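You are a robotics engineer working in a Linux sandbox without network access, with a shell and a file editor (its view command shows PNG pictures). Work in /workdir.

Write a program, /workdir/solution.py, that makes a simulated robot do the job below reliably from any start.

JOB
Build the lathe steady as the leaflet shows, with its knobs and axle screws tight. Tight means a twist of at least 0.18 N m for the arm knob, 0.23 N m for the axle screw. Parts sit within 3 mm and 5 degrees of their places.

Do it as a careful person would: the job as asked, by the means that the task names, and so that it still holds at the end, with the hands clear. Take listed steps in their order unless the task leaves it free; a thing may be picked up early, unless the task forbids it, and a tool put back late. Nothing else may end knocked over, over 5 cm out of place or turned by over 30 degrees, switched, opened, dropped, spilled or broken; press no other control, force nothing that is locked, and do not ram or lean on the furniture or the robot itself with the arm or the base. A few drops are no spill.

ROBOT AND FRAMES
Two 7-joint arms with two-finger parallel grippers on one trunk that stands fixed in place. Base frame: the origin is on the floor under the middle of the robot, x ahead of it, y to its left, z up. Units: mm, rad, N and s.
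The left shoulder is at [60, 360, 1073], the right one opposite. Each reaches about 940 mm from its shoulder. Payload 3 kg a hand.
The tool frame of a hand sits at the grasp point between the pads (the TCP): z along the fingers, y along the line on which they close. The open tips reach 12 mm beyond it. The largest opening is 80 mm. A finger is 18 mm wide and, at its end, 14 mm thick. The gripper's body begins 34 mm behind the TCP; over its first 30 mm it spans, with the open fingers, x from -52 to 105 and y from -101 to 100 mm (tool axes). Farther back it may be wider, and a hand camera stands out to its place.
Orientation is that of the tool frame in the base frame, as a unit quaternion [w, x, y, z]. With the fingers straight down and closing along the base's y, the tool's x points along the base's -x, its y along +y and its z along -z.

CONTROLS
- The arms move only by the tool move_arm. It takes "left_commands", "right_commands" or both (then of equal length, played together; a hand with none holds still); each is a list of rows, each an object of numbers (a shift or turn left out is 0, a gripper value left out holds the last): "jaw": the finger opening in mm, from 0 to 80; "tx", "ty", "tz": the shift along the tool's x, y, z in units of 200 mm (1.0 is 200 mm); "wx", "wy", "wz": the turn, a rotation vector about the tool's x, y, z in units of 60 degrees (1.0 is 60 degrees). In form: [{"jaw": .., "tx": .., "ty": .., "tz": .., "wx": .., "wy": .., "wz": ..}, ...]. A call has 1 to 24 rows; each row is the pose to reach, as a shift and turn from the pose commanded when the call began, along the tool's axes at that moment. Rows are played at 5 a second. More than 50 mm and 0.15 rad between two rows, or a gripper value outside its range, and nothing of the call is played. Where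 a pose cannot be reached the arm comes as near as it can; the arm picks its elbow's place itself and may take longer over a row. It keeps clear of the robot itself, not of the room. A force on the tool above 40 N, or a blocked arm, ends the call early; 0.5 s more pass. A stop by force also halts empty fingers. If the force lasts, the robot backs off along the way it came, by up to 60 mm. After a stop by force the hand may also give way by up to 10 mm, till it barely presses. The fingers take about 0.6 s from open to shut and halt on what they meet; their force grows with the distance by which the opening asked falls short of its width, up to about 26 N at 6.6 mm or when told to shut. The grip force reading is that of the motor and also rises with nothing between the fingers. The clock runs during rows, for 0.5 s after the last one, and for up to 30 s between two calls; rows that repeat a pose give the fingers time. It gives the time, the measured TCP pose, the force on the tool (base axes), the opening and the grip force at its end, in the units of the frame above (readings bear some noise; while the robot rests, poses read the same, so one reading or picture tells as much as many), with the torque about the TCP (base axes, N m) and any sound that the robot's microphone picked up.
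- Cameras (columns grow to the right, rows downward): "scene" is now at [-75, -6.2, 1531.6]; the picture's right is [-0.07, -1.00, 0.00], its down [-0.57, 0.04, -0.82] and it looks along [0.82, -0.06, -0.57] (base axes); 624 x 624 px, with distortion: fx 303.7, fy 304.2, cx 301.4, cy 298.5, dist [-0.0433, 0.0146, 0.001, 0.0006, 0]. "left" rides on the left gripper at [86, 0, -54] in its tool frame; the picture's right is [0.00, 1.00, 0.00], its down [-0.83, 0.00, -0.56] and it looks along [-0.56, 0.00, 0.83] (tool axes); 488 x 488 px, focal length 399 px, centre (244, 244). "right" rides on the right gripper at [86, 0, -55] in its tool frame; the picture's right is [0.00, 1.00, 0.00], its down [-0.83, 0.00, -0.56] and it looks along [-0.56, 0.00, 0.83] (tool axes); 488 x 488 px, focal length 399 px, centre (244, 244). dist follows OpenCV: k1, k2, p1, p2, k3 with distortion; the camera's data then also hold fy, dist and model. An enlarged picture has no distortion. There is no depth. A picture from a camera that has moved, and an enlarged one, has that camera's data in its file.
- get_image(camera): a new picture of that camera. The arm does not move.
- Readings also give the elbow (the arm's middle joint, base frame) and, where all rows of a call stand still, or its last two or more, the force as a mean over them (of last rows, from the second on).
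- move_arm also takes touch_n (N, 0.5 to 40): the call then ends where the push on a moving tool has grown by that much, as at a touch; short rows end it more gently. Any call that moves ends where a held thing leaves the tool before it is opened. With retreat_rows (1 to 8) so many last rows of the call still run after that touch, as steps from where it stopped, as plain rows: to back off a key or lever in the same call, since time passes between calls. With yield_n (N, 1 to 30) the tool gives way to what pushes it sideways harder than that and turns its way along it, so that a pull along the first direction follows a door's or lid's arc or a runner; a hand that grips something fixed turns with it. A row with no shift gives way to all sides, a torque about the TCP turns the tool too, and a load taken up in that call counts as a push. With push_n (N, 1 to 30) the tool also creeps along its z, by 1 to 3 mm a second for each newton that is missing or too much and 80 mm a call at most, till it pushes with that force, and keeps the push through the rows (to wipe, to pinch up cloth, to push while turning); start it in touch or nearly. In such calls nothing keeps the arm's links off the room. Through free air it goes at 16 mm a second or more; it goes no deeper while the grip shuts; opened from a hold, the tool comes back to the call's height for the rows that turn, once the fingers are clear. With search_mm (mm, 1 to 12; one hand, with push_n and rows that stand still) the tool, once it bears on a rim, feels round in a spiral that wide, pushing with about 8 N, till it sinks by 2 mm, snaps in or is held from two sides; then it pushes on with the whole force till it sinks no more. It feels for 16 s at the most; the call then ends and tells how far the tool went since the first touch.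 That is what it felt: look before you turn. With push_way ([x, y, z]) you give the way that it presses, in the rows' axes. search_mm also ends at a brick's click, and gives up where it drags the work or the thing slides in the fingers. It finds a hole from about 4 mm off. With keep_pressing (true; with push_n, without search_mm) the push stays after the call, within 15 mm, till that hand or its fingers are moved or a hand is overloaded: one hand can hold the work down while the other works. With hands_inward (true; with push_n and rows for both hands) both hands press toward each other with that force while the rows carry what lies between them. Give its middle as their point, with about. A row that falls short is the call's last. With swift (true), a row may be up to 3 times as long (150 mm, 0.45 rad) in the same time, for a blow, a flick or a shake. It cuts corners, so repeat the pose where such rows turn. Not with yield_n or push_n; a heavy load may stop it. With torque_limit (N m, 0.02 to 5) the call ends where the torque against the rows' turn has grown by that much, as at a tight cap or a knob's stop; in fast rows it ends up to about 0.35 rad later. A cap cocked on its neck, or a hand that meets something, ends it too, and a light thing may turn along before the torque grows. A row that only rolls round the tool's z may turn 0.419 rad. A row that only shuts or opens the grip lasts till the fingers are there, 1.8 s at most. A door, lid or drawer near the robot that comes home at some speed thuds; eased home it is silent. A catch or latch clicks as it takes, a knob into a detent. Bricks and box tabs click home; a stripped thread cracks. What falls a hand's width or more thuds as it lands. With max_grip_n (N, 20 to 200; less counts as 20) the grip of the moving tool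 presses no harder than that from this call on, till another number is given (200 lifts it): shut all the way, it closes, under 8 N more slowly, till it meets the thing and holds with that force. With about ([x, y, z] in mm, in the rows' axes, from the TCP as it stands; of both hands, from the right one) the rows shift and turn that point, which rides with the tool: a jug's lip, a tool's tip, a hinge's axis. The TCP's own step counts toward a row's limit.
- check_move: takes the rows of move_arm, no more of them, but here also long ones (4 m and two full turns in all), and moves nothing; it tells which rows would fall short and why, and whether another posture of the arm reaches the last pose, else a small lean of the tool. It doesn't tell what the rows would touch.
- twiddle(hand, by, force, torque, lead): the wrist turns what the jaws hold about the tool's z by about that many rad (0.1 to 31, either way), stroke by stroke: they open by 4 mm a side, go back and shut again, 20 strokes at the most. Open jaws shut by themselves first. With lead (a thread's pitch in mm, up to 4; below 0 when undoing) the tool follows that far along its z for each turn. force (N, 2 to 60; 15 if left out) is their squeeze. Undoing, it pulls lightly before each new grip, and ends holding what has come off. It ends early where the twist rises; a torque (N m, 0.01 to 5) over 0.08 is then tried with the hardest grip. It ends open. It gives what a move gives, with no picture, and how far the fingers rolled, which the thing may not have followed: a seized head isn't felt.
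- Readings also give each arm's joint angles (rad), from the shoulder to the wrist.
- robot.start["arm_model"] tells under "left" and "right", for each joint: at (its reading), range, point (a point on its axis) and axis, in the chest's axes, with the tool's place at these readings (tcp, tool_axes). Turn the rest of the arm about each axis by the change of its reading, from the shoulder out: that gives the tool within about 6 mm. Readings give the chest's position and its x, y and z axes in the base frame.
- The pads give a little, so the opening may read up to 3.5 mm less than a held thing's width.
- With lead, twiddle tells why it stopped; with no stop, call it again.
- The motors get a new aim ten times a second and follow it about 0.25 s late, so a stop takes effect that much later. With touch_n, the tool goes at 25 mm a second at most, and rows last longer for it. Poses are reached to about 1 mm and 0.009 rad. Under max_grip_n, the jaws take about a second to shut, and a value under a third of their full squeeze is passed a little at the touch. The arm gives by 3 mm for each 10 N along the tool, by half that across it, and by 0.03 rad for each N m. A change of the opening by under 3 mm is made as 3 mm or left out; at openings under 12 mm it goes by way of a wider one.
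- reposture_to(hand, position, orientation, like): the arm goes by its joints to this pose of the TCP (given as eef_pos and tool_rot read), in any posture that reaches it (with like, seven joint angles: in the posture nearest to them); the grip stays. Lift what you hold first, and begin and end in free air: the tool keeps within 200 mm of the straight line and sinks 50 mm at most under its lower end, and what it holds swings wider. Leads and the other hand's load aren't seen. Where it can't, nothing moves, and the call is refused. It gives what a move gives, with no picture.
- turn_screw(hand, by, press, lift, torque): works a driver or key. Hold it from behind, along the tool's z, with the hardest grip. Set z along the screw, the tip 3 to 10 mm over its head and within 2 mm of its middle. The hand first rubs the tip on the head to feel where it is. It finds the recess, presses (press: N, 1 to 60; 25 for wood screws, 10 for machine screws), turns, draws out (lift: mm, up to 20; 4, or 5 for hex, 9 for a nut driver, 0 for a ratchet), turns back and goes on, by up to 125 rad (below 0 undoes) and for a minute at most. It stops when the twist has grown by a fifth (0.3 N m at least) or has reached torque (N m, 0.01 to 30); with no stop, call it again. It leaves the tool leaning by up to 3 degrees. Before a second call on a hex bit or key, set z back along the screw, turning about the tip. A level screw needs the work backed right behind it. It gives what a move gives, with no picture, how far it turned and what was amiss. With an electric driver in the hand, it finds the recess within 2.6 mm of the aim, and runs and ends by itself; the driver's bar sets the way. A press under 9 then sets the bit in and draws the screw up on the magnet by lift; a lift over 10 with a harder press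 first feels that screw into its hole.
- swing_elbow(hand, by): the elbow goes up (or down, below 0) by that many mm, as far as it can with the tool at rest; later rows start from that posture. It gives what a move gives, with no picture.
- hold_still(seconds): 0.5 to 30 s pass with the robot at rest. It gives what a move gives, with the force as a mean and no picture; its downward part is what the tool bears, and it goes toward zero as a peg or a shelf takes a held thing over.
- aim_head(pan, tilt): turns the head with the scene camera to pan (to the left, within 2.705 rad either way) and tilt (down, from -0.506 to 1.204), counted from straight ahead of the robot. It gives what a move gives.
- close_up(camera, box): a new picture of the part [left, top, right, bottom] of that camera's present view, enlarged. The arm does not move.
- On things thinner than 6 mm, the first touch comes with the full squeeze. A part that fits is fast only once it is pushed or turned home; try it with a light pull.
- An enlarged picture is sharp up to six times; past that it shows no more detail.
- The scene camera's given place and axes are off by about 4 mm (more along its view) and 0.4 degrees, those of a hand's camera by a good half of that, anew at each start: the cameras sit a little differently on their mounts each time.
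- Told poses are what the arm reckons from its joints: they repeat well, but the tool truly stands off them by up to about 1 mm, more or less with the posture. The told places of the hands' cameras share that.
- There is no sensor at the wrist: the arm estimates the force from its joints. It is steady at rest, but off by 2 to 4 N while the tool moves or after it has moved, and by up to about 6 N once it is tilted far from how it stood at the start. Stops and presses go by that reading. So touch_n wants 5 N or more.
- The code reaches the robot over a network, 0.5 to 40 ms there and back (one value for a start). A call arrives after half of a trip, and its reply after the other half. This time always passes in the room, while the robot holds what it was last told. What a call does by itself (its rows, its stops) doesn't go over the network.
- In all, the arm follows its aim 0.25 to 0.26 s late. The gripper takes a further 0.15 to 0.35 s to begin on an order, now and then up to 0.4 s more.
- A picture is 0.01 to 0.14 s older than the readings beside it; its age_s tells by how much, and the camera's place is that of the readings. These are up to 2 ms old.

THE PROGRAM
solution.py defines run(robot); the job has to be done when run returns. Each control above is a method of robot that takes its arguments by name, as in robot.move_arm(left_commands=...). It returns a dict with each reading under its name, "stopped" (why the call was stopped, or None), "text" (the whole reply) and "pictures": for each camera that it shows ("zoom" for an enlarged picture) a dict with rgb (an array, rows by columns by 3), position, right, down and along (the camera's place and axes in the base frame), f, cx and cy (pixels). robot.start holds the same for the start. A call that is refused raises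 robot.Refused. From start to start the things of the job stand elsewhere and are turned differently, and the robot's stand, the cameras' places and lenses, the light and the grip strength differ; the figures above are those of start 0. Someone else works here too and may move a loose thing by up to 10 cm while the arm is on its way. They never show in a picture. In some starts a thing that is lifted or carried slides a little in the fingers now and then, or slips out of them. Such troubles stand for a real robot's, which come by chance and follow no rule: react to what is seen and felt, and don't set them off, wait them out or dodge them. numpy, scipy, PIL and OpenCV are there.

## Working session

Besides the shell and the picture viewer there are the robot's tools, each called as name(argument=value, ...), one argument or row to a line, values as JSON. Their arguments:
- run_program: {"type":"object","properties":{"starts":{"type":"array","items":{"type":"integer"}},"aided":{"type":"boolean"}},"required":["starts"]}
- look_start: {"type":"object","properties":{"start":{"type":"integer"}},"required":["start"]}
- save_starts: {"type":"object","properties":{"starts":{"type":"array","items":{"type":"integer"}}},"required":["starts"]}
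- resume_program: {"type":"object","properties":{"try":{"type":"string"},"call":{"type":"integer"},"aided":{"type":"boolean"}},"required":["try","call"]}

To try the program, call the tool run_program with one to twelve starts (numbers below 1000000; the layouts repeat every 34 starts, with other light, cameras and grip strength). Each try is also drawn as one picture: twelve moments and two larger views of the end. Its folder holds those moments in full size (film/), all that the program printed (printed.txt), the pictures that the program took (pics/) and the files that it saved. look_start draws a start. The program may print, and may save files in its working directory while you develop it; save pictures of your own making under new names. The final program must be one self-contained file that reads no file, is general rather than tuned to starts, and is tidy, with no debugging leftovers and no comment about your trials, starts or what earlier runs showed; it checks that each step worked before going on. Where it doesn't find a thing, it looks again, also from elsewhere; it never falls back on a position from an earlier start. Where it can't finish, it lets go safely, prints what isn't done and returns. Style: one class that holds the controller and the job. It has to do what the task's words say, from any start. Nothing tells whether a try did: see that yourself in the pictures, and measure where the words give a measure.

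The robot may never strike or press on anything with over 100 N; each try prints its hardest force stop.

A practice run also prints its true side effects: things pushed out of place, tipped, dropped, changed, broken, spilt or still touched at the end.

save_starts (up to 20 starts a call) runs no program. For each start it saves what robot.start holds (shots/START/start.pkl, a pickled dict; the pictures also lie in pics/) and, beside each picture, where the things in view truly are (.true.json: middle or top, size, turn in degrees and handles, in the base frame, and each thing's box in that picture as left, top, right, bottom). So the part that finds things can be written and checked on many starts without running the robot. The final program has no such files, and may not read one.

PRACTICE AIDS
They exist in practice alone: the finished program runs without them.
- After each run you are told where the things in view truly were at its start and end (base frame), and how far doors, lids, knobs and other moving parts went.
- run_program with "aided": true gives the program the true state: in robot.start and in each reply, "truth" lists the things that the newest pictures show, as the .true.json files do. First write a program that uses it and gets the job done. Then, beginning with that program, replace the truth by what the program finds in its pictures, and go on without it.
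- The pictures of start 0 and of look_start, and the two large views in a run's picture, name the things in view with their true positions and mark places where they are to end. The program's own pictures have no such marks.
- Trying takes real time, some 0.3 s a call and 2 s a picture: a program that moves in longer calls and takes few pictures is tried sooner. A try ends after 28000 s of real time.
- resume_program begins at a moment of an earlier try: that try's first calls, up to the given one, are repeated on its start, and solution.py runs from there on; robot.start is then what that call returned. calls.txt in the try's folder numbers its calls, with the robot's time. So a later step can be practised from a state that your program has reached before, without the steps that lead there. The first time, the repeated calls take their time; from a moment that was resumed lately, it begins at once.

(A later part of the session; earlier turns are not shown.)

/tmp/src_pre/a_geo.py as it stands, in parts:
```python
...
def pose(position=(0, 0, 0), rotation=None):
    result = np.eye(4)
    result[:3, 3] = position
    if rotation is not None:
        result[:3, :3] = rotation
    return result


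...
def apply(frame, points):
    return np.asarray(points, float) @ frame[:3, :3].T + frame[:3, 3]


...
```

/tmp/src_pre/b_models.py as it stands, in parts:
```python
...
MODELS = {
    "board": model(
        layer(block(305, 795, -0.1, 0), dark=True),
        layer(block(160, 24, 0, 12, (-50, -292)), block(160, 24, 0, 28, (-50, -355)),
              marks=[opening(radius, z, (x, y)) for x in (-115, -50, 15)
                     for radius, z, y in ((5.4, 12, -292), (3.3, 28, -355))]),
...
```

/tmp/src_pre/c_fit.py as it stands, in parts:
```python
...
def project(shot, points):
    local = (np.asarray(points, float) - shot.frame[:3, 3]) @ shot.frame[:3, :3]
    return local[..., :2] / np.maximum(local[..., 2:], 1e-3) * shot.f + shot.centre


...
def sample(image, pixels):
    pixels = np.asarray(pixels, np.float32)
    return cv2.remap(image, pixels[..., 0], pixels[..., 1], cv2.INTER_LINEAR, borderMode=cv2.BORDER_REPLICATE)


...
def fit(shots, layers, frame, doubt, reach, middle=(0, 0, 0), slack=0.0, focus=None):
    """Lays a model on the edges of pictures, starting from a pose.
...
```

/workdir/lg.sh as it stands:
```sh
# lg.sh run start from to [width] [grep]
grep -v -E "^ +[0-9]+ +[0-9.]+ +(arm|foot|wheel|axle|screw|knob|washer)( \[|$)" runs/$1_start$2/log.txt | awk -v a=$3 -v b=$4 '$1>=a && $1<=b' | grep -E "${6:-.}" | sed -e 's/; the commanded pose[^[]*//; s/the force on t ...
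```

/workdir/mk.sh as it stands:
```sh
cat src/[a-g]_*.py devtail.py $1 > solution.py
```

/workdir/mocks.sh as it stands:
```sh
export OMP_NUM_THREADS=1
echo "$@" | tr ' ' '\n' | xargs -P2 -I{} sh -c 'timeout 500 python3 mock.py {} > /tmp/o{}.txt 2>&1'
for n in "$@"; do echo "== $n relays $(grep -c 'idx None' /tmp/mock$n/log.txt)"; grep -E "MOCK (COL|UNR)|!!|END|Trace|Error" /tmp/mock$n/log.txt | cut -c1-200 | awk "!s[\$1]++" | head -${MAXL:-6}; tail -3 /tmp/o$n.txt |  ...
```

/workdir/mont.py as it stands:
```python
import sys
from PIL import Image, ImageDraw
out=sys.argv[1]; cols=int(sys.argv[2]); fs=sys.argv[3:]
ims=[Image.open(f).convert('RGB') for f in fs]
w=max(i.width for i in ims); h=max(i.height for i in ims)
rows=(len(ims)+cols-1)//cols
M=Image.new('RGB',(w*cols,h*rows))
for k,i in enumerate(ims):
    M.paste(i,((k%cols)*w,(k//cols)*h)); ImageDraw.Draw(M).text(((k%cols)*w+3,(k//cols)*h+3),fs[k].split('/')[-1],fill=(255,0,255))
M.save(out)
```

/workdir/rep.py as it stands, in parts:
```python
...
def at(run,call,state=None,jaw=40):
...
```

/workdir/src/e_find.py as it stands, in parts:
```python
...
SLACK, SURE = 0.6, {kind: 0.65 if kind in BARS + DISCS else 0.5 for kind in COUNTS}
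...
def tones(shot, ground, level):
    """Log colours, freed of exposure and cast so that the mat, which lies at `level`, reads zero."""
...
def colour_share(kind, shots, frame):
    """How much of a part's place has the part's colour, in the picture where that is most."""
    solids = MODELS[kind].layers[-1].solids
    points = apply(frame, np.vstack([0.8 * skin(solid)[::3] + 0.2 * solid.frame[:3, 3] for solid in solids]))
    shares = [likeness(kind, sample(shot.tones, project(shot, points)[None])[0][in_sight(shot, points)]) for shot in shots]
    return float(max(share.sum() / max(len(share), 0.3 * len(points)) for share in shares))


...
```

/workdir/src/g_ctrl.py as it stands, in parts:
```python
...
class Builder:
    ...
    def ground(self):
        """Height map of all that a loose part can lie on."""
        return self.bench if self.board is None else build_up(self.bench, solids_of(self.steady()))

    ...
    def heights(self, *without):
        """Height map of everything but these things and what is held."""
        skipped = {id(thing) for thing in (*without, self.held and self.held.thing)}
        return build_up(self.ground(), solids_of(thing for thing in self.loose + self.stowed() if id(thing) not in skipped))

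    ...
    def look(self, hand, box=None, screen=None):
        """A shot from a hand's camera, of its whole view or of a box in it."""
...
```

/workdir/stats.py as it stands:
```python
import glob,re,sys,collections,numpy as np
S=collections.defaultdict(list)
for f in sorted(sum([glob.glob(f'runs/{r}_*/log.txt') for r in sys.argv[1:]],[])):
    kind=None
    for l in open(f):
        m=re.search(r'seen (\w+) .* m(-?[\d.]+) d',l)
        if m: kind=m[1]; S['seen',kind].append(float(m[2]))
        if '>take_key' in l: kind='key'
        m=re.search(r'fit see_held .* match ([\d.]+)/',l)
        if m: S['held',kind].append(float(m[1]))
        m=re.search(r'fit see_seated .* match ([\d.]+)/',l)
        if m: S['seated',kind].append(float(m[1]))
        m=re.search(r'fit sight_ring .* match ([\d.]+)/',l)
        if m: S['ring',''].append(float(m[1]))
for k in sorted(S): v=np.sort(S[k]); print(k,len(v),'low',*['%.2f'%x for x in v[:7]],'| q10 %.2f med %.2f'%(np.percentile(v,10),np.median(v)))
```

```bash
cd /workdir && grep -H -E "see_held.*match 0.(67|79)/[0-9]{3}" runs/03[013]_*/log.txt | cut -c1-170 | head -20; grep -H -E "seen (arm|foot).* m0.(0|6)" runs/03[013]_*/log.txt | cut -c1-170
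```

```text
runs/030_start35/log.txt: 390  723.4   fit see_held d [-0.96  0.01  0.21] r [-0.  -1.8 -0.1] match 0.67/106 of 
runs/030_start43/log.txt: 117  210.8   fit see_held d [-0.06  0.    4.99] r [ 0.  -0.2  0. ] match 0.79/364 of 
runs/030_start43/log.txt: 957 1840.3  fit see_held d [0.68 1.28 0.05] r [-0.7  0.4  0.7] match 0.79/194 of 
runs/030_start43/log.txt: 984 2007.2  fit see_held d [-2.45 -0.59 -0.29] r [ 0.3 -1.4  0.4] match 0.79/189 of 
runs/030_start70/log.txt: 184  327.1   fit see_held d [ 0.93  0.01 -0.65] r [ 0.  -0.1 -0.2] match 0.67/275 of 
runs/030_start70/log.txt: 433  805.6   fit see_held d [-0.04 -0.03 -0.18] r [ 0.  -0.3 -0. ] match 0.79/104 of 
runs/031_start37/log.txt: 931 1761.6  fit see_held d [ 2.68  0.4  -0.45] r [-0.2  0.9  0.3] match 0.79/193 of 
runs/031_start39/log.txt: 265  472.1   fit see_held d [-0.18 -0.09  0.05] r [ 0.  -0.1 -0.1] match 0.79/128 of 
runs/031_start42/log.txt: 925 1874.7  fit see_held d [ 0.76 -0.19  0.39] r [ 0.1  0.5 -0. ] match 0.79/188 of 
runs/031_start44/log.txt: 946 1934.7  fit see_held d [-2.63 -0.79 -0.39] r [ 0.4 -1.5 -0.6] match 0.79/189 of 
runs/033_start46/log.txt: 399  753.1   fit see_held d [-0.96 -0.01  0.67] r [ 0.1 -0.8 -0.1] match 0.67/135 of 
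runs/033_start46/log.txt: 856 1639.7  fit see_held d [ 0.26  0.8  -0.1 ] r [-0.4  0.2 -0.1] match 0.79/194 of 
runs/033_start47/log.txt: 186  335.1   fit see_held d [-0.22 -0.02 -0.9 ] r [ 0. -0.  0.] match 0.79/116 of 78 85 85 86 50 85 85
runs/033_start48/log.txt: 234  427.2   fit see_held d [-0.37 -0.04 -1.73] r [ 0.1 -0.2  0. ] match 0.79/116 of 78 82 29 82 29 81 81
runs/033_start48/log.txt: 421  812.3   fit see_held d [ 0.15 -0.13 -0.38] r [-0.1 -5.1 -0. ] match 0.79/107 of 54 78
runs/030_start70/log.txt: 176  311.9   seen arm [634.9 190.  749.1] tilt0.0>128 yaw90.5 m0.62 d [ 0.47 -4.22  0.01]
runs/031_start37/log.txt: 121  235.6   seen arm [693.5 275.7 749.5] tilt0.6>-116 yaw-90.9 m0.00 d [-0.34  1.45  0.05]
runs/031_start44/log.txt: 122  218.5   seen foot [814.  278.3 748.6] tilt0.0>-112 yaw89.3 m0.60 d [0.35 0.31 0.01]
runs/033_start45/log.txt:  79  147.0   seen foot [699.4 322.5 739.5] tilt0.0>-157 yaw-175.8 m0.62 d [-2.93 -1.16  0.  ]
```

```bash
cd /workdir && ./lg.sh 030 70 174 196 200 | grep -v TRUE | head -24; python3 mont.py pics/m.png 3 runs/030_start70/f0176_pick.jpg runs/030_start70/f0184_see_held.jpg runs/031_start44/f0122_pick.jpg
```

```text
 174 302.1 fit fit_board d [-0.11 0.3 -0. ] r [ 0. 0. -0.] match 0.84/1046
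 174 302.1 fit regroup d [-0.36 0.27 -0. ] r [-0. 0. -0.1] match 0.87/4096
 174 302.1 stock: ring [718.5 -52.3 749.1] tilt0.0>97 yaw-63.4 key [ 864.4 -339.4 751.4] tilt2.2>-126 yaw90.2 missing {}
 174 302.1 >add arm
 174 302.1 <plan PLAN idx 0 cost 19.2 | arm [634.4 194.2 749.1] tilt0.0>-9 yaw90.4 m0.72 | pick right [634.5 178.2 765.8] yaw90 lean0>170 g(0, 0)[-16. 0. 16.7] open44 | put right [ 750.3 -115.8 783.8]
 176 311.9 seen arm [634.9 190. 749.1] tilt0.0>128 yaw90.5 m0.62 d [ 0.47 -4.22 0.01]
 180 318.1 lower right off [ 0.16 -0.21 -0.36] rot 0.6 F [0.0, -0.2, 0.6] str 703
 181 319.6 shut 27.1
 182 321.7 <pick True 
 182 321.7 >mount 0
 184 327.1 fit see_held d [ 0.93 0.01 -0.65] r [ 0. -0.1 -0.2] match 0.67/275 of 
 185 327.1 fit sight_ring d [0.62 0. 0. ] r [0.2] match 0.87/325 of 
 185 327.1 fit seat_in d [0. 0.01 0. ] r [-0. -0. -0.] match 0.89/235
 188 336.1 lower right off [-0.12 -0.02 0.04] rot 0.1 F [0.6, 0.4, 0.7] str 650
 189 336.8 <insert True 
 192 340.3 fit sight_ring d [ 0.28 0.43 -0.03] r [-0.2] match 0.79/589 of 79 79 73 50 38
 192 340.3 arm0 True at [-6.63 0.1 ] yaw 0.2 hole [-6.63 -0.08] 0.90/234 0.66/274 0.99/284 0.63/262
 192 340.3 >centre_arm 0
 195 348.0 fit sight_ring d [-0.57 0.3 0.05] r [-0.] match 0.77/892 of 77 77 76 45 42
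 195 348.0 arm0 True at [-7.27 0.14] yaw 0.2 hole [-7.27 0.02] 0.81/341 0.99/335 0.74/329 0.77/312
```

View /workdir/pics/m.png

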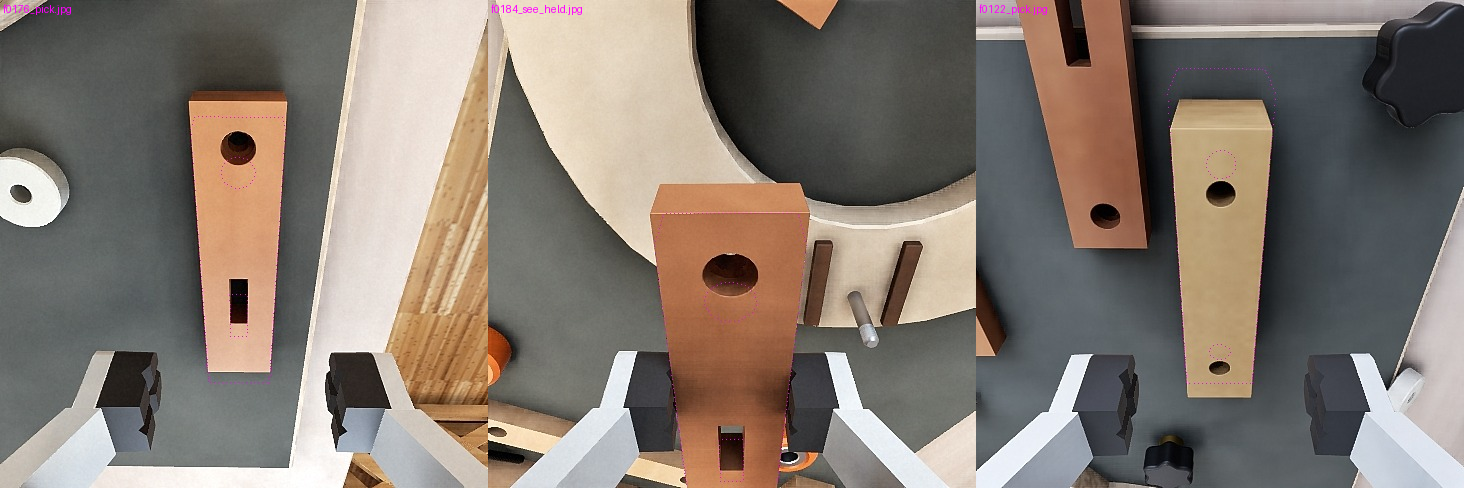

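```bash
cd /workdir && ./mk.sh && ./mocks.sh 1005 1012; grep -c DROP solution.py
```

```text
== 1005 relays 11
 811 1400.7 END undone [] real 88 cpu 85
== 1012 relays 7
 768 1351.4 END undone [] real 79 cpu 79
0
```

run_program(
  starts=[49,50,53,69],
)

```text
start 49: the program ran to its end; ended at 1890 s after 972 calls; force stops 0; side effects: none; picture: runs/034_start49/film.png
truly, at the start (base frame, mm): steady ring middle [755.0, -50.0, 772.0], turned -90.0 degrees; steady foot middle [813.0, 397.0, 755.0], turned 5.0 degrees; slotted arm middle [601.0, 367.0, 753.0], turned 111.0 degrees; clamp washer middle [592.0, -54.0, 750.0], turned 97.0 degrees; brass axle middle [742.0, -435.0, 764.0], turned -172.0 degrees; steady wheel middle [790.0, -269.0, 758.0], turned 19.0 degrees; slotted arm middle [695.0, 275.0, 755.0], turned -90.0 degrees; clamp washer middle [688.0, 125.0, 753.0], turned -103.0 degrees; brass axle middle [571.0, -362.0, 748.0], turned -62.0 degrees; steady wheel middle [717.0, -301.0, 758.0], turned 81.0 degrees; slotted arm middle [755.0, 275.0, 755.0], turned -90.0 degrees; clamp washer middle [877.0, 132.0, 753.0], turned 171.0 degrees; brass axle middle [710.0, -484.0, 748.0], turned -153.0 degrees; steady wheel middle [797.0, -458.0, 755.0], turned 53.0 degrees; arm knob middle [642.0, 188.0, 760.0], turned 79.0 degrees; axle screw middle [663.0, -433.0, 755.0], turned -167.0 degrees
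truly, at the end (base frame, mm): steady ring middle [711.0, -33.0, 772.0], turned -65.0 degrees; steady foot middle [660.0, 78.0, 782.0], turned 25.0 degrees; slotted arm middle [753.0, -123.0, 773.0], turned -65.0 degrees; clamp washer middle [760.0, -138.0, 783.0], turned -28.0 degrees; steady wheel middle [735.0, -82.0, 793.0], turned 51.0 degrees; slotted arm middle [630.0, -36.0, 773.0], turned 175.0 degrees; brass axle middle [675.0, -40.0, 788.0], turned 43.0 degrees; steady wheel middle [741.0, -8.0, 793.0], turned 67.0 degrees; slotted arm middle [767.0, 28.0, 773.0], turned 55.0 degrees; steady wheel middle [675.0, -40.0, 793.0], turned -159.0 degrees; arm knob middle [760.0, -138.0, 799.0], turned 30.0 degrees; arm knob middle [777.0, 41.0, 799.0], turned 141.0 degrees; arm knob middle [613.0, -34.0, 799.0], turned 29.0 degrees; tee handle hex key middle [863.0, -341.0, 810.0], turned -90.0 degrees; buffing cloth middle [778.0, -609.0, 759.0], its own corners [[665.0, -635.0, 741.0], [773.0, -630.0, 741.0], [901.0, -531.0, 741.0], [760.0, -665.0, 762.0]], 21% lying open
Setback: the hand was stopped on its way down to the arm
The lathe steady is built.

start 50: the program ran to its end; ended at 645 s after 389 calls; force stops 0; side effects: none; picture: runs/034_start50/film.png
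truly, at the start (base frame, mm): steady ring middle [755.0, -50.0, 772.0], turned -90.0 degrees; steady foot middle [811.0, 254.0, 764.0], turned -82.0 degrees; slotted arm middle [693.0, 395.0, 746.0], turned 4.0 degrees; clamp washer middle [821.0, 153.0, 753.0], turned -108.0 degrees; brass axle middle [816.0, -414.0, 764.0], turned 28.0 degrees; steady wheel middle [645.0, -463.0, 754.0], turned -142.0 degrees; slotted arm middle [695.0, 275.0, 755.0], turned -90.0 degrees; clamp washer middle [773.0, 164.0, 753.0], turned -76.0 degrees; brass axle middle [854.0, -268.0, 764.0], turned -155.0 degrees; steady wheel middle [717.0, -300.0, 758.0], turned 44.0 degrees; slotted arm middle [755.0, 275.0, 755.0], turned -90.0 degrees; clamp washer middle [592.0, 292.0, 750.0], turned 5.0 degrees; brass axle middle [703.0, -477.0, 755.0], turned 176.0 degrees; steady wheel middle [763.0, -503.0, 749.0], turned -53.0 degrees; arm knob middle [860.0, 277.0, 760.0], turned -89.0 degrees; axle screw middle [855.0, -459.0, 750.0], turned -107.0 degrees
truly, at the end (base frame, mm): steady ring middle [714.0, -41.0, 772.0], turned -64.0 degrees; steady foot middle [660.0, 69.0, 782.0], turned 26.0 degrees; slotted arm middle [758.0, -132.0, 773.0], turned -64.0 degrees; clamp washer middle [821.0, 153.0, 753.0], turned -108.0 degrees; brass axle middle [816.0, -414.0, 764.0], turned 28.0 degrees; steady wheel middle [645.0, -463.0, 754.0], turned -142.0 degrees; slotted arm middle [632.0, -46.0, 773.0], turned 176.0 degrees; clamp washer middle [773.0, 164.0, 753.0], turned -76.0 degrees; brass axle middle [854.0, -268.0, 764.0], turned -155.0 degrees; steady wheel middle [717.0, -300.0, 758.0], turned 44.0 degrees; slotted arm middle [768.0, 20.0, 773.0], turned 56.0 degrees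; clamp washer middle [591.0, 292.0, 750.0], turned 5.0 degrees; brass axle middle [703.0, -477.0, 755.0], turned 176.0 degrees; steady wheel middle [763.0, -503.0, 749.0], turned -53.0 degrees; arm knob middle [860.0, 277.0, 760.0], turned -89.0 degrees; axle screw middle [855.0, -459.0, 750.0], turned -119.0 degrees
Setback: the washer is not where it was
Setback: the washer is not where it was
Setback: the washer is not where it was
Setback: the washer is not where it was
Setback: the washer is not where it was
Setback: the washer is not where it was
Setback: the washer is not where it was
Setback: the washer is not where it was
Giving up: too many setbacks
Not done: washer 1 is not mounted; washer 2 is not mounted; washer 3 is not mounted; knob 1 is not mounted; knob 2 is not mounted; knob 3 is not mounted; axle 1 is not mounted; axle 2 is not mounted; axle 3 is not mounted; wheel 1 is not mounted; wheel 2 is not mounted; wheel 3 is not mounted; screw 1 is not mounted; screw 2 is not mounted; screw 3 is not mounted

start 53: the program ran to its end; ended at 1725 s after 871 calls; force stops 0; side effects: none; picture: runs/034_start53/film.png
truly, at the start (base frame, mm): steady ring middle [755.0, -50.0, 772.0], turned -90.0 degrees; steady foot middle [815.0, 275.0, 764.0], turned -90.0 degrees; slotted arm middle [762.0, 396.0, 746.0], turned 153.0 degrees; clamp washer middle [816.0, 118.0, 753.0], turned -108.0 degrees; brass axle middle [783.0, -319.0, 764.0], turned 48.0 degrees; steady wheel middle [816.0, -496.0, 749.0], turned -107.0 degrees; slotted arm middle [664.0, 347.0, 755.0], turned -87.0 degrees; clamp washer middle [884.0, 120.0, 753.0], turned -48.0 degrees; brass axle middle [857.0, -438.0, 764.0], turned 110.0 degrees; steady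 wheel middle [620.0, -478.0, 749.0], turned -126.0 degrees; slotted arm middle [641.0, 222.0, 755.0], turned 174.0 degrees; clamp washer middle [596.0, 286.0, 751.0], turned -117.0 degrees; brass axle middle [834.0, -270.0, 764.0], turned -77.0 degrees; steady wheel middle [775.0, -272.0, 758.0], turned -90.0 degrees; arm knob middle [745.0, 251.0, 760.0], turned 54.0 degrees; axle screw middle [718.0, -300.0, 755.0], turned 15.0 degrees
truly, at the end (base frame, mm): steady ring middle [715.0, -42.0, 772.0], turned -64.0 degrees; steady foot middle [661.0, 67.0, 782.0], turned 26.0 degrees; slotted arm middle [768.0, 18.0, 773.0], turned 56.0 degrees; steady wheel middle [739.0, -91.0, 793.0], turned -93.0 degrees; slotted arm middle [758.0, -132.0, 773.0], turned -64.0 degrees; clamp washer middle [616.0, -46.0, 783.0], turned 63.0 degrees; steady wheel middle [679.0, -50.0, 793.0], turned -138.0 degrees; slotted arm middle [633.0, -47.0, 773.0], turned 176.0 degrees; clamp washer middle [765.0, -147.0, 783.0], turned 94.0 degrees; steady wheel middle [744.0, -18.0, 793.0], turned -19.0 degrees; arm knob middle [778.0, 33.0, 799.0], turned -30.0 degrees; arm knob middle [616.0, -46.0, 799.0], turned -31.0 degrees; arm knob middle [766.0, -147.0, 799.0], turned -94.0 degrees; tee handle hex key middle [864.0, -340.0, 810.0], turned -90.0 degrees; buffing cloth middle [778.0, -609.0, 759.0], its own corners [[666.0, -633.0, 741.0], [773.0, -630.0, 741.0], [901.0, -531.0, 741.0], [759.0, -664.0, 762.0]], 20% lying open
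The lathe steady is built.

start 69: the program ran to its end; ended at 2377 s after 1204 calls; force stops 0; side effects: none; picture: runs/034_start69/film.png
truly, at the start (base frame, mm): steady ring middle [755.0, -50.0, 772.0], turned -90.0 degrees; steady foot middle [710.0, 378.0, 755.0], turned 11.0 degrees; slotted arm middle [635.0, 275.0, 755.0], turned -90.0 degrees; clamp washer middle [759.0, 165.0, 753.0], turned 8.0 degrees; brass axle middle [666.0, -480.0, 755.0], turned -147.0 degrees; steady wheel middle [635.0, -272.0, 758.0], turned -90.0 degrees; slotted arm middle [695.0, 275.0, 755.0], turned -90.0 degrees; clamp washer middle [842.0, 168.0, 753.0], turned 168.0 degrees; brass axle middle [747.0, -384.0, 764.0], turned 92.0 degrees; steady wheel middle [750.0, -501.0, 749.0], turned -83.0 degrees; slotted arm middle [755.0, 275.0, 755.0], turned -90.0 degrees; clamp washer middle [602.0, 87.0, 753.0], turned 57.0 degrees; brass axle middle [678.0, -304.0, 757.0], turned 0.0 degrees; steady wheel middle [919.0, -468.0, 749.0], turned 79.0 degrees; arm knob middle [872.0, 277.0, 760.0], turned -20.0 degrees; axle screw middle [798.0, -371.0, 755.0], turned -63.0 degrees
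truly, at the end (base frame, mm): steady ring middle [713.0, -42.0, 772.0], turned -67.0 degrees; steady foot middle [665.0, 69.0, 782.0], turned 23.0 degrees; slotted arm middle [753.0, -133.0, 773.0], turned -67.0 degrees; clamp washer middle [780.0, 30.0, 783.0], turned 31.0 degrees; steady wheel middle [743.0, -18.0, 793.0], turned -109.0 degrees; slotted arm middle [632.0, -43.0, 773.0], turned 174.0 degrees; clamp washer middle [615.0, -41.0, 783.0], turned 133.0 degrees; steady wheel middle [735.0, -91.0, 793.0], turned -57.0 degrees; slotted arm middle [771.0, 17.0, 773.0], turned 53.0 degrees; clamp washer middle [759.0, -150.0, 783.0], turned 31.0 degrees; brass axle middle [677.0, -48.0, 788.0], turned -6.0 degrees; steady wheel middle [677.0, -48.0, 793.0], turned 93.0 degrees; arm knob middle [615.0, -42.0, 799.0], turned 142.0 degrees; arm knob middle [780.0, 30.0, 799.0], turned -40.0 degrees; arm knob middle [760.0, -149.0, 799.0], turned -36.0 degrees; tee handle hex key middle [863.0, -339.0, 810.0], turned -89.0 degrees
Setback: the washer is not where it was
Setback: the washer is not where it was
Setback: the knob is not where it was
Setback: the screw is not where it was
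Setback: the hand was stopped on its way down to the screw
Setback: the hand was stopped on its way down to the screw
Setback: the hand was stopped on its way down to the screw
Setback: the hand was stopped on its way down to the screw
Setback: the right hand did not get where it was sent (stopped in row 6 (right hand): the held thing left the tool; the commanded pose is now the measured one)
Setback: the screw is not where it was
The lathe steady is built.
```

```bash
cd /workdir; grep -n -E "washer" runs/034_start50/log.txt | cut -c1-260 | head -34; cd runs/034_start50; python3 ../../mont.py ../../pics/m.png 4 $(ls f*pick.jpg | tail -n 9 | head -8)
```

```text
15:  49   64.4      washer [772 165 753] t0 m0.99; [820 154 753] t0 m0.98; [591 293 749] t27 m0.92;
101: 174  320.5 >add washer
102: 174  320.5  <plan PLAN idx 0 cost 9.2 | washer [592.7 292.8 745.1] tilt27.3>179 yaw-178.5 m0.92 | pick right [586.5 292.8 757.1] yaw179 lean27>0 g(0, 0)[ 0.   0.  13.5] open42 | put right [ 764.6 -146.4  791.9] yaw40 lean0>86 g(0, 0)[ 0.   0.  13.5] open4
103: 177  326.0   seen washer [593.9 291.2 745.2] tilt26.3>-179 yaw-180.0 m0.01 d [ 1.33 -1.62  0.11]
104: 177  326.0   !! pick RuntimeError('the washer is not where it was') 
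116: 204  359.5      washer [772 165 753] t0 m0.99; [820 154 753] t0 m0.99; [591 292 749] t27 m0.92;
118: 204  359.5 >add washer
119: 204  359.5  <plan PLAN idx 0 cost 9.3 | washer [592.9 292.4 745.1] tilt27.3>179 yaw-178.2 m0.92 | pick right [586.7 292.5 757.1] yaw0 lean27>0 g(0, 0)[ 0.   0.  13.5] open42 | put right [ 763.9 -145.2  791.9] yaw41 lean0>68 g(0, 0)[ 0.   0.  13.5] open42 
120: 207  371.2   seen washer [593.5 291.7 745.6] tilt28.3>179 yaw-179.6 m0.34 d [ 0.48 -0.75  0.43]
121: 207  371.2   !! pick RuntimeError('the washer is not where it was') 
133: 233  402.6      washer [772 165 753] t0 m0.98; [820 154 753] t0 m0.98; [590 292 749] t27 m0.92;
135: 233  402.6 >add washer
136: 233  402.6  <plan PLAN idx 0 cost 16.0 | washer [592.3 292.3 744.9] tilt27.1>179 yaw1.0 m0.92 | pick right [586.1 292.3 756.9] yaw179 lean27>0 g(0, 0)[ 0.   0.  13.5] open38 | put right [ 764.2 -144.9  791.9] yaw40 lean0>-27 g(0, 0)[ 0.   0.  13.5] open42
137: 235  411.2   seen washer [594.2 291.5 746.8] tilt27.2>179 yaw0.7 m0.00 d [ 1.88 -0.8   1.84]
138: 235  411.2   !! pick RuntimeError('the washer is not where it was') 
150: 262  445.8      washer [772 165 753] t0 m0.98; [820 154 753] t0 m0.99; [590 293 749] t27 m0.90;
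152: 262  445.8 >add washer
153: 262  445.8  <plan PLAN idx 0 cost 15.2 | washer [592.4 292.7 745.1] tilt27.2>-179 yaw-133.5 m0.90 | pick right [586.3 292.7 757.1] yaw0 lean27>0 g(0, 0)[ 0.   0.  13.5] open42 | put right [ 764.2 -145.4  791.9] yaw41 lean0>-69 g(0, 0)[ 0.   0.  13.5] open
155: 266  461.4   seen washer [593.  291.9 745.7] tilt28.4>179 yaw-132.2 m0.32 d [ 0.49 -0.83  0.54]
156: 266  461.4   !! pick RuntimeError('the washer is not where it was') 
168: 292  493.1      washer [773 165 753] t0 m0.98; [821 154 753] t0 m0.98; [591 292 749] t27 m0.89;
170: 292  493.1 >add washer
171: 292  493.1  <plan PLAN idx 0 cost 21.0 | washer [592.8 292.4 745.1] tilt27.3>-179 yaw179.1 m0.89 | pick right [586.6 292.3 757.1] yaw-179 lean27>0 g(0, 0)[ 0.   0.  13.5] open42 | put right [ 764.1 -145.1  791.9] yaw41 lean0>-73 g(0, 0)[ 0.   0.  13.5] op
172: 294  502.8   seen washer [593.8 291.7 746.6] tilt27.4>179 yaw177.5 m0.00 d [ 1.   -0.6   1.48]
173: 294  502.8   !! pick RuntimeError('the washer is not where it was') 
187: 323  539.7      washer [773 165 753] t0 m0.97; [821 154 753] t0 m1.00; [591 292 750] t27 m0.91;
189: 323  539.7 >add washer
190: 323  539.7  <plan PLAN idx 0 cost 21.2 | washer [592.7 292.4 745.7] tilt27.2>179 yaw-126.5 m0.91 | pick right [586.5 292.4 757.7] yaw0 lean27>0 g(0, 0)[ 0.   0.  13.5] open42 | put right [ 764.5 -145.2  791.9] yaw41 lean0>-75 g(0, 0)[ 0.   0.  13.5] open4
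191: 326  552.5   seen washer [593.1 292.1 745.6] tilt28.3>178 yaw-123.3 m0.12 d [ 0.39 -0.29 -0.16]
192: 326  552.5   !! pick RuntimeError('the washer is not where it was') 
206: 354  584.8      washer [773 165 753] t0 m0.98; [821 154 753] t0 m1.00; [591 293 749] t27 m0.91;
208: 354  584.8 >add washer
209: 354  584.8  <plan PLAN idx 0 cost 27.2 | washer [592.9 293.  745.1] tilt27.1>-179 yaw179.4 m0.91 | pick right [586.7 293.  757.2] yaw-179 lean27>0 g(0, 0)[ 0.   0.  13.5] open42 | put right [ 764.5 -145.2  791.9] yaw40 lean0>-75 g(0, 0)[ 0.   0.  13.5] op
210: 356  593.2   seen washer [594.2 291.5 746.6] tilt27.1>179 yaw176.3 m0.00 d [ 1.35 -1.52  1.44]
```

View /workdir/pics/m.png

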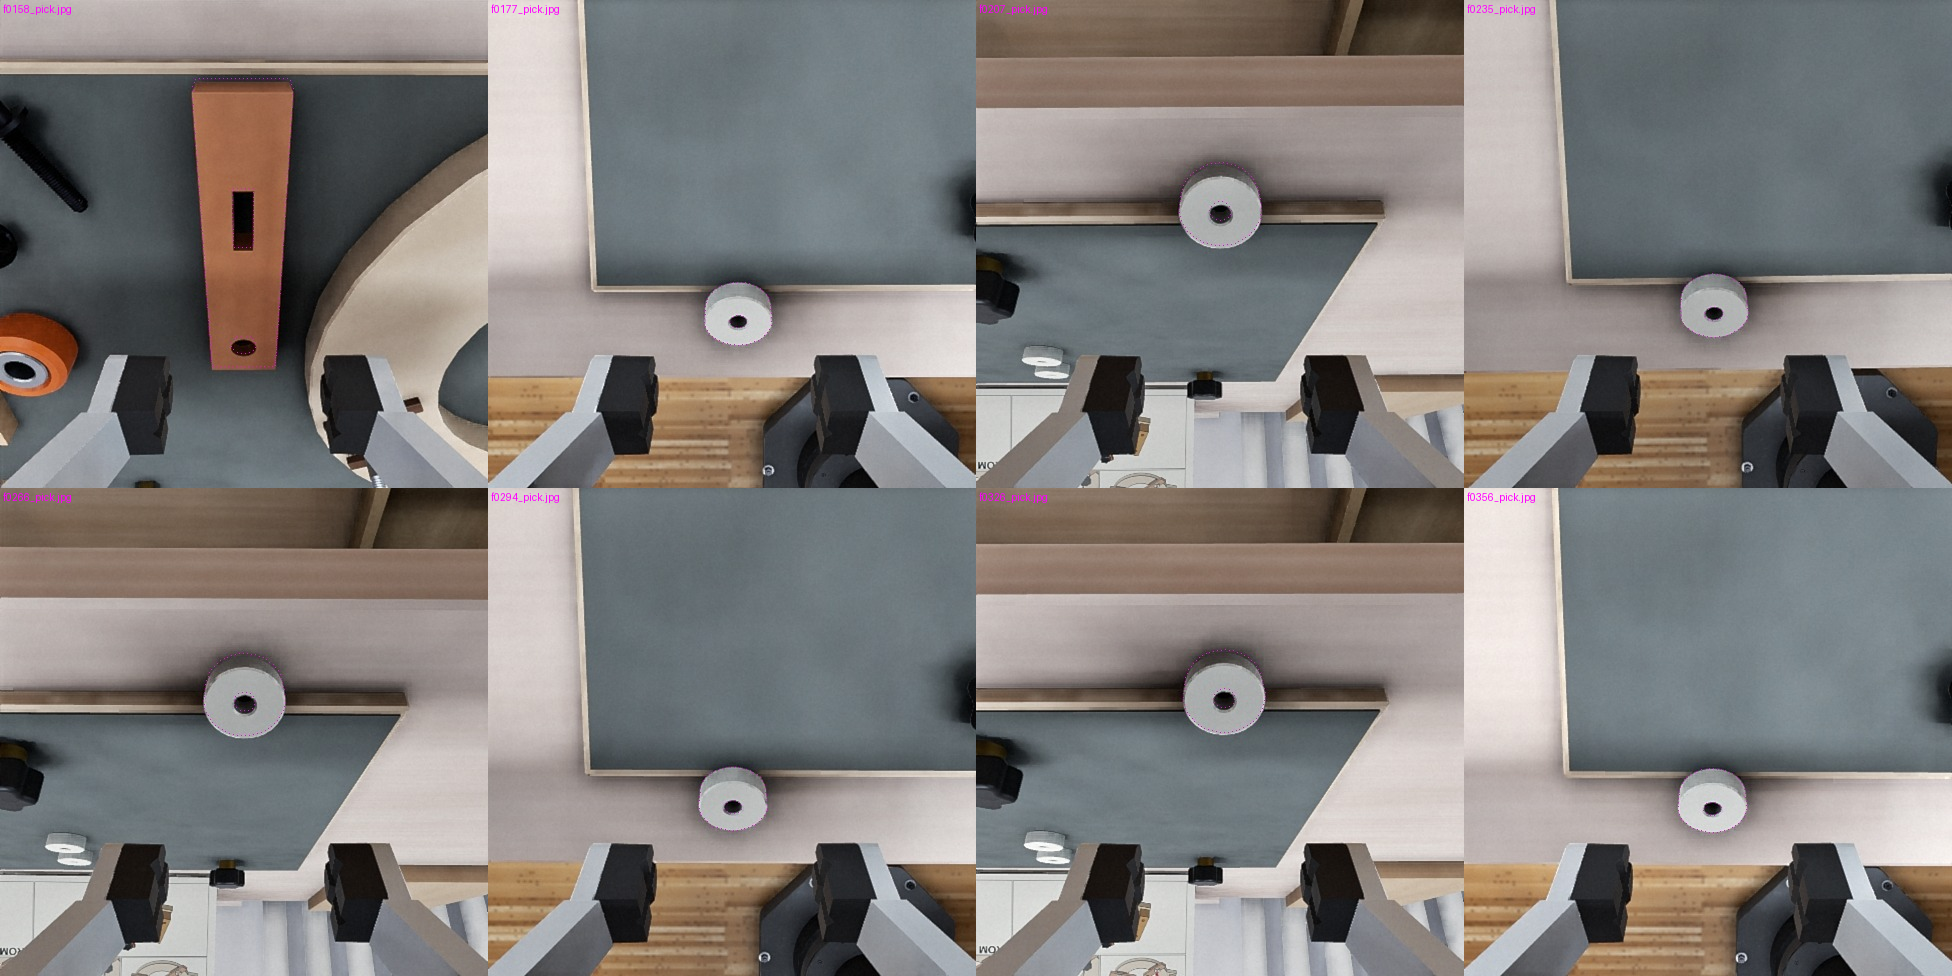

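```bash
cd /workdir && cat > /tmp/k.py <<'EOF'
exec(open('/workdir/rep.py').read())
run='034_start50'
for c in (177,207,235,326):
    b=at(run,c,state=174,jaw=42); t=[t for t in b.loose if t.kind=='washer' and t.pose[0,3]<600][0]
    shot=b.look('right',None,b.heights(t)); g=b.ground(); shot.tones=tones(shot,g,b.board[2,3])
    f=fit([shot],MODELS['washer'].layers,t.pose,[5,5,2,.3,.3,.3],5,MODELS['washer'].middle,SLACK)
    u=project(shot,apply(f.pose,np.array([[7,0,9.],[-7,0,9],[0,7,9]]))); print(c,f.match,f.seen,colour_share('washer',[shot],f.pose),sample(shot.tones,u[None])[0])
EOF
python3 /tmp/k.py; grep -n -E '!!' runs/034_start69/log.txt runs/034_start49/log.txt| cut -c1-130;  ./lg.sh 034 69 0 1300 250 'seen (washer|knob).*m0.[0-3]'
```

```text
177 0.9934521317481995 86 0.0731768012046814 [[0.64 0.58 0.53]
 [0.61 0.55 0.51]
 [0.63 0.57 0.53]]
207 0.899168848991394 108 0.260897696018219 [[0.67 0.63 0.59]
 [0.64 0.6  0.56]
 [0.65 0.6  0.57]]
235 0.9915381073951721 86 0.044438667595386505 [[0.6  0.54 0.49]
 [0.6  0.54 0.5 ]
 [0.61 0.54 0.51]]
326 0.9248046875 107 0.19530723989009857 [[0.56 0.52 0.5 ]
 [0.56 0.52 0.5 ]
 [0.55 0.5  0.49]]
runs/034_start69/log.txt:157: 248  451.3   !! pick RuntimeError('the washer is not where it was') 
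runs/034_start69/log.txt:174: 271  492.2   !! pick RuntimeError('the washer is not where it was') 
runs/034_start69/log.txt:247: 386  712.0   !! pick RuntimeError('the knob is not where it was') 
runs/034_start69/log.txt:475: 736 1382.8   !! pick RuntimeError('the screw is not where it was') 
runs/034_start69/log.txt:494: 763 1430.8   !! pick RuntimeError('the hand was stopped on its way down to the screw') 
runs/034_start69/log.txt:514: 791 1478.6   !! pick RuntimeError('the hand was stopped on its way down to the screw') 
runs/034_start69/log.txt:534: 819 1526.5   !! pick RuntimeError('the hand was stopped on its way down to the screw') 
runs/034_start69/log.txt:553: 847 1574.2   !! pick RuntimeError('the hand was stopped on its way down to the screw') 
runs/034_start69/log.txt:655:1024 1899.3   !! mount RuntimeError('the right hand did not get where it was sent (stopped in row 6 (
runs/034_start69/log.txt:672:1043 1938.0   !! pick RuntimeError('the screw is not where it was') 
runs/034_start49/log.txt:64: 124  233.4   !! pick RuntimeError('the hand was stopped on its way down to the arm') 
 248 451.3 seen washer [693.6 194. 749.1] tilt0.0>138 yaw-102.8 m0.27 d [-0.15 0.62 -0.01]
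 271 492.2 seen washer [694. 194.1 749.1] tilt0.0>116 yaw-0.2 m0.05 d [0.77 1.45 0. ]
 386 712.0 seen knob [845.3 213.7 749. ] tilt3.7>-132 yaw41.2 m0.00 d [-1.02 -2.33 -0.12]
```

```bash
cd /workdir && ./lg.sh 034 69 720 1060 235 'plan|seen s|shut|see_held|!!|lower|screw \[|TOUCH' | grep -v -E "shut 8|rot .* str 6[0-9][0-9]x" | cut -c1-235 | head -90
```

```text
 722 1356.8 lower right off [-0.48 0.09 -0.12] rot 0.2 F [0.1, -0.7, 1.4] str 709
 723 1358.6 shut 36.7
 727 1364.9 fit see_held d [-0.67 -0.04 -1.55] r [-0. -0.2 0. ] match 0.85/188 of 
 731 1372.2 lower right off [0.2 0.18 0.44] rot 0.3 F [0.3, -1.3, 3.0] str 607
 734 1375.5 <plan PLAN idx 0 cost 5.7 | screw [ 647.7 -337.2 763.3] tilt56.6>115 yaw43.6 m0.62 | pick right [ 641.5 -322.8 779.5] yaw-61 lean5>-125 g(-54, 0)[ 4.9 0. 22. ] open21 | put right [734.6 -96.5 819.3] yaw-111 lean53>68 g(-54,
 736 1382.8 seen screw [ 651.6 -345.5 763.9] tilt80.0>116 yaw32.5 m0.17 d [ 2.22 -5.6 -7.37]
 736 1382.8 !! pick RuntimeError('the screw is not where it was') 
 757 1411.3 <plan PLAN idx 1 cost 14.8 | screw [ 819.5 -374.9 751.9] tilt80.0>172 yaw-175.2 m0.86 | pick right [ 798.3 -372.2 765.6] yaw-7 lean16>-7 g(-63, 0)[ 9.8 0. 23.5] open10 | put right [733.5 -16. 818.2] yaw158 lean62>-21 g(-63,
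 760 1425.5 seen screw [ 819.7 -375.6 751.9] tilt80.0>172 yaw-173.8 m0.82 d [ 0.22 -0.56 -0. ]
 763 1430.8 lower right off [-0.29 0.92 2.66] rot 0.2 F [2.3, 2.3, 1.0] str 609
 763 1430.8 !! pick RuntimeError('the hand was stopped on its way down to the screw') 
 785 1459.7 <plan PLAN idx 1 cost 20.8 | screw [ 820.1 -375.5 751.8] tilt80.0>172 yaw-130.0 m0.88 | pick right [ 798.8 -372.9 765.6] yaw-7 lean17>-7 g(-63, 0)[ 9.8 0. 23.5] open10 | put right [734. -16.6 818.2] yaw158 lean62>-21 g(-63,
 788 1473.1 seen screw [ 819.9 -375.6 751.8] tilt80.0>172 yaw-125.7 m0.79 d [-0.2 0.17 -0.05]
 791 1478.6 lower right off [0.75 1.19 3.1 ] rot 0.4 F [0.5, 2.6, 1.8] str 609
 791 1478.6 !! pick RuntimeError('the hand was stopped on its way down to the screw') 
 813 1507.7 <plan PLAN idx 1 cost 26.8 | screw [ 819.8 -374.8 751.8] tilt80.0>172 yaw-117.0 m0.86 | pick right [ 798.5 -372.1 765.5] yaw-7 lean16>-7 g(-63, 0)[ 9.8 0. 23.5] open10 | put right [733.7 -16. 818.2] yaw158 lean62>-21 g(-63,
 816 1521.3 seen screw [ 819.7 -375.8 751.7] tilt80.0>172 yaw-119.6 m0.82 d [-0.11 -0.87 -0.04]
 819 1526.5 lower right off [-0.61 0.55 3.25] rot 0.2 F [1.7, 1.9, -0.7] str 609
 819 1526.5 !! pick RuntimeError('the hand was stopped on its way down to the screw') 
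 841 1555.7 <plan PLAN idx 1 cost 32.8 | screw [ 819.9 -374.8 751.8] tilt80.0>172 yaw-133.6 m0.85 | pick right [ 798.6 -372.1 765.6] yaw-7 lean16>-7 g(-63, 0)[ 9.8 0. 23.5] open10 | put right [733.6 -16.2 818.2] yaw158 lean62>-21 g(-63
 844 1569.1 seen screw [ 819.5 -375.6 751.8] tilt80.0>172 yaw-129.0 m0.78 d [-0.33 -0.6 -0.03]
 847 1574.2 lower right off [0.34 0.67 3.16] rot 0.4 F [-0.8, 3.7, 3.8] str 609
 847 1574.2 !! pick RuntimeError('the hand was stopped on its way down to the screw') 
 869 1603.1 <plan PLAN idx 1 cost 34.9 | screw [ 819.9 -374.5 751.7] tilt78.3>172 yaw-123.1 m0.83 | pick right [ 799.2 -370.7 766. ] yaw-5 lean16>-26 g(-63, 0)[ 9.8 0. 23.5] open13 | put right [733.8 -15.9 818.2] yaw158 lean62>-21 g(-6
 872 1616.5 seen screw [ 818.3 -375.6 751.8] tilt78.1>172 yaw-119.4 m0.75 d [-1.55 -0.93 0.18]
 875 1621.7 lower right off [-0.37 -0.56 0.25] rot 0.4 F [0.6, 2.7, 1.7] str 616
 876 1623.0 shut 3.1
 881 1633.5 fit see_held d [0.1 0.01 0.89] r [-0. -0.8 0. ] match 0.97/78 of 
 886 1640.4 lower right off [ 0.56 0.19 -0.38] rot 0.5 F [1.7, 7.1, -0.3] str 618
 894 1655.4 lower right off [-0.12 -0.15 -0.96] rot 0.5 F [-0.6, -0.1, -0.6] str 677
 934 1728.0 <plan PLAN idx 0 cost 9.4 | screw [ 648.1 -337.3 766.5] tilt104.4>115 yaw-57.7 m0.76 | pick right [ 636.6 -313.5 768.9] yaw115 lean50>-64 g(54, 0)[-8.9 0. 25. ] open17 | put right [ 734.6 -101.1 819.5] yaw83 lean53>83 g(54,
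 937 1736.3 seen screw [ 647.2 -337.6 767. ] tilt105.4>115 yaw-37.7 m0.72 d [-0.81 -0.33 0.1 ]
 940 1741.5 lower right off [ 0.13 -0.09 -0.32] rot 0.4 F [2.0, 3.9, 1.1] str 513
 941 1742.8 shut 3.4
 944 1749.2 fit see_held d [-0.95 -0.15 -1.22] r [ 0.2 -1.7 -0.2] match 0.96/34 of 
 949 1758.1 lower right off [-0.08 -0.67 0.1 ] rot 0.3 F [-0.7, 0.0, -0.8] str 612
 959 1777.7 lower right off [0.14 0.61 0.33] rot 0.2 F [0.0, -1.6, 1.4] str 640
 975 1805.6 shut 7.5
 990 1836.9 shut 7.5
 999 1852.6 <plan PLAN idx None cost 11.2 | screw [ 597.3 -441.2 751.7] tilt88.4>-37 yaw39.6 m0.63 | pick right [ 617.7 -457. 762.9] yaw-37 lean7>142 g(81, 0)[-10.4 0. 26.2] open21 | put right [ 636.3 -485.2 760.6] yaw-90 lean6>-170 g(
1001 1858.2 seen screw [ 595.9 -441.5 754.7] tilt98.8>-39 yaw148.8 m0.86 d [-1.92 -0.64 -0.92]
1001 1858.2 <plan PLAN idx None cost 13.5 | screw [ 595.9 -441.5 754.7] tilt98.8>-39 yaw148.8 m0.63 | pick right [ 608.4 -451.8 762.2] yaw140 lean0>-39 g(-99, 0)[ 9.9 0. 14.9] open21 | put right [ 618.2 -500.2 758.3] yaw59 lean19>-120 
1004 1865.6 seen screw [ 596.1 -441.5 753. ] tilt95.0>-39 yaw124.2 m0.80 d [ 0.34 -0.16 -0.3 ]
1007 1870.8 lower right off [-0.14 -0.46 0.02] rot 0.4 F [0.7, -0.7, 1.8] str 479
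1008 1872.1 shut 3.1
1011 1877.7 fit see_held d [ 0.07 -0. 0.39] r [ 0. 2.9 -0. ] match 0.86/67 of 
1014 1882.8 lower right off [-0.15 -0.08 -0.16] rot 0.1 F [-1.0, -0.7, 0.1] str 521
1016 1886.3 <plan PLAN idx 2 cost 6.9 | screw [ 624.4 -489. 742.9] tilt79.9>-119 yaw59.9 m0.63 | pick right [ 613. -509. 756.] yaw60 lean25>60 g(-54, 0)[ 8.9 0. 25. ] open21 | put right [674. -40.8 819.5] yaw113 lean53>-66 g(-54, 0)[ 8
1018 1888.8 seen screw [ 625.7 -487. 742.9] tilt80.0>-119 yaw54.1 m1.00 d [ 1.3 1.97 -0.02]
1021 1894.0 lower right off [ 0.33 -0.04 0.49] rot 0.4 F [-0.4, -0.1, 1.2] str 506
1022 1895.4 shut 3.1
1024 1899.3 !! mount RuntimeError('the right hand did not get where it was sent (row 6: the held thing left the tool
1041 1926.8 screw [ 615 -505 747] t79 m0.63;
1041 1926.8 <plan PLAN idx 2 cost 7.1 | screw [ 625.7 -487. 742.9] tilt80.0>-119 yaw54.1 m0.63 | pick right [ 614.3 -507.1 756. ] yaw60 lean25>60 g(-54, 0)[ 8.9 0. 25. ] open21 | put right [675.7 -58.5 819.5] yaw-95 lean53>84 g(-54, 0)
1043 1938.0 seen screw [ 630.3 -488. 746.1] tilt87.8>-119 yaw101.1 m0.00 d [ 4.53 -1.24 0.36]
1043 1938.0 !! pick RuntimeError('the screw is not where it was') 
```

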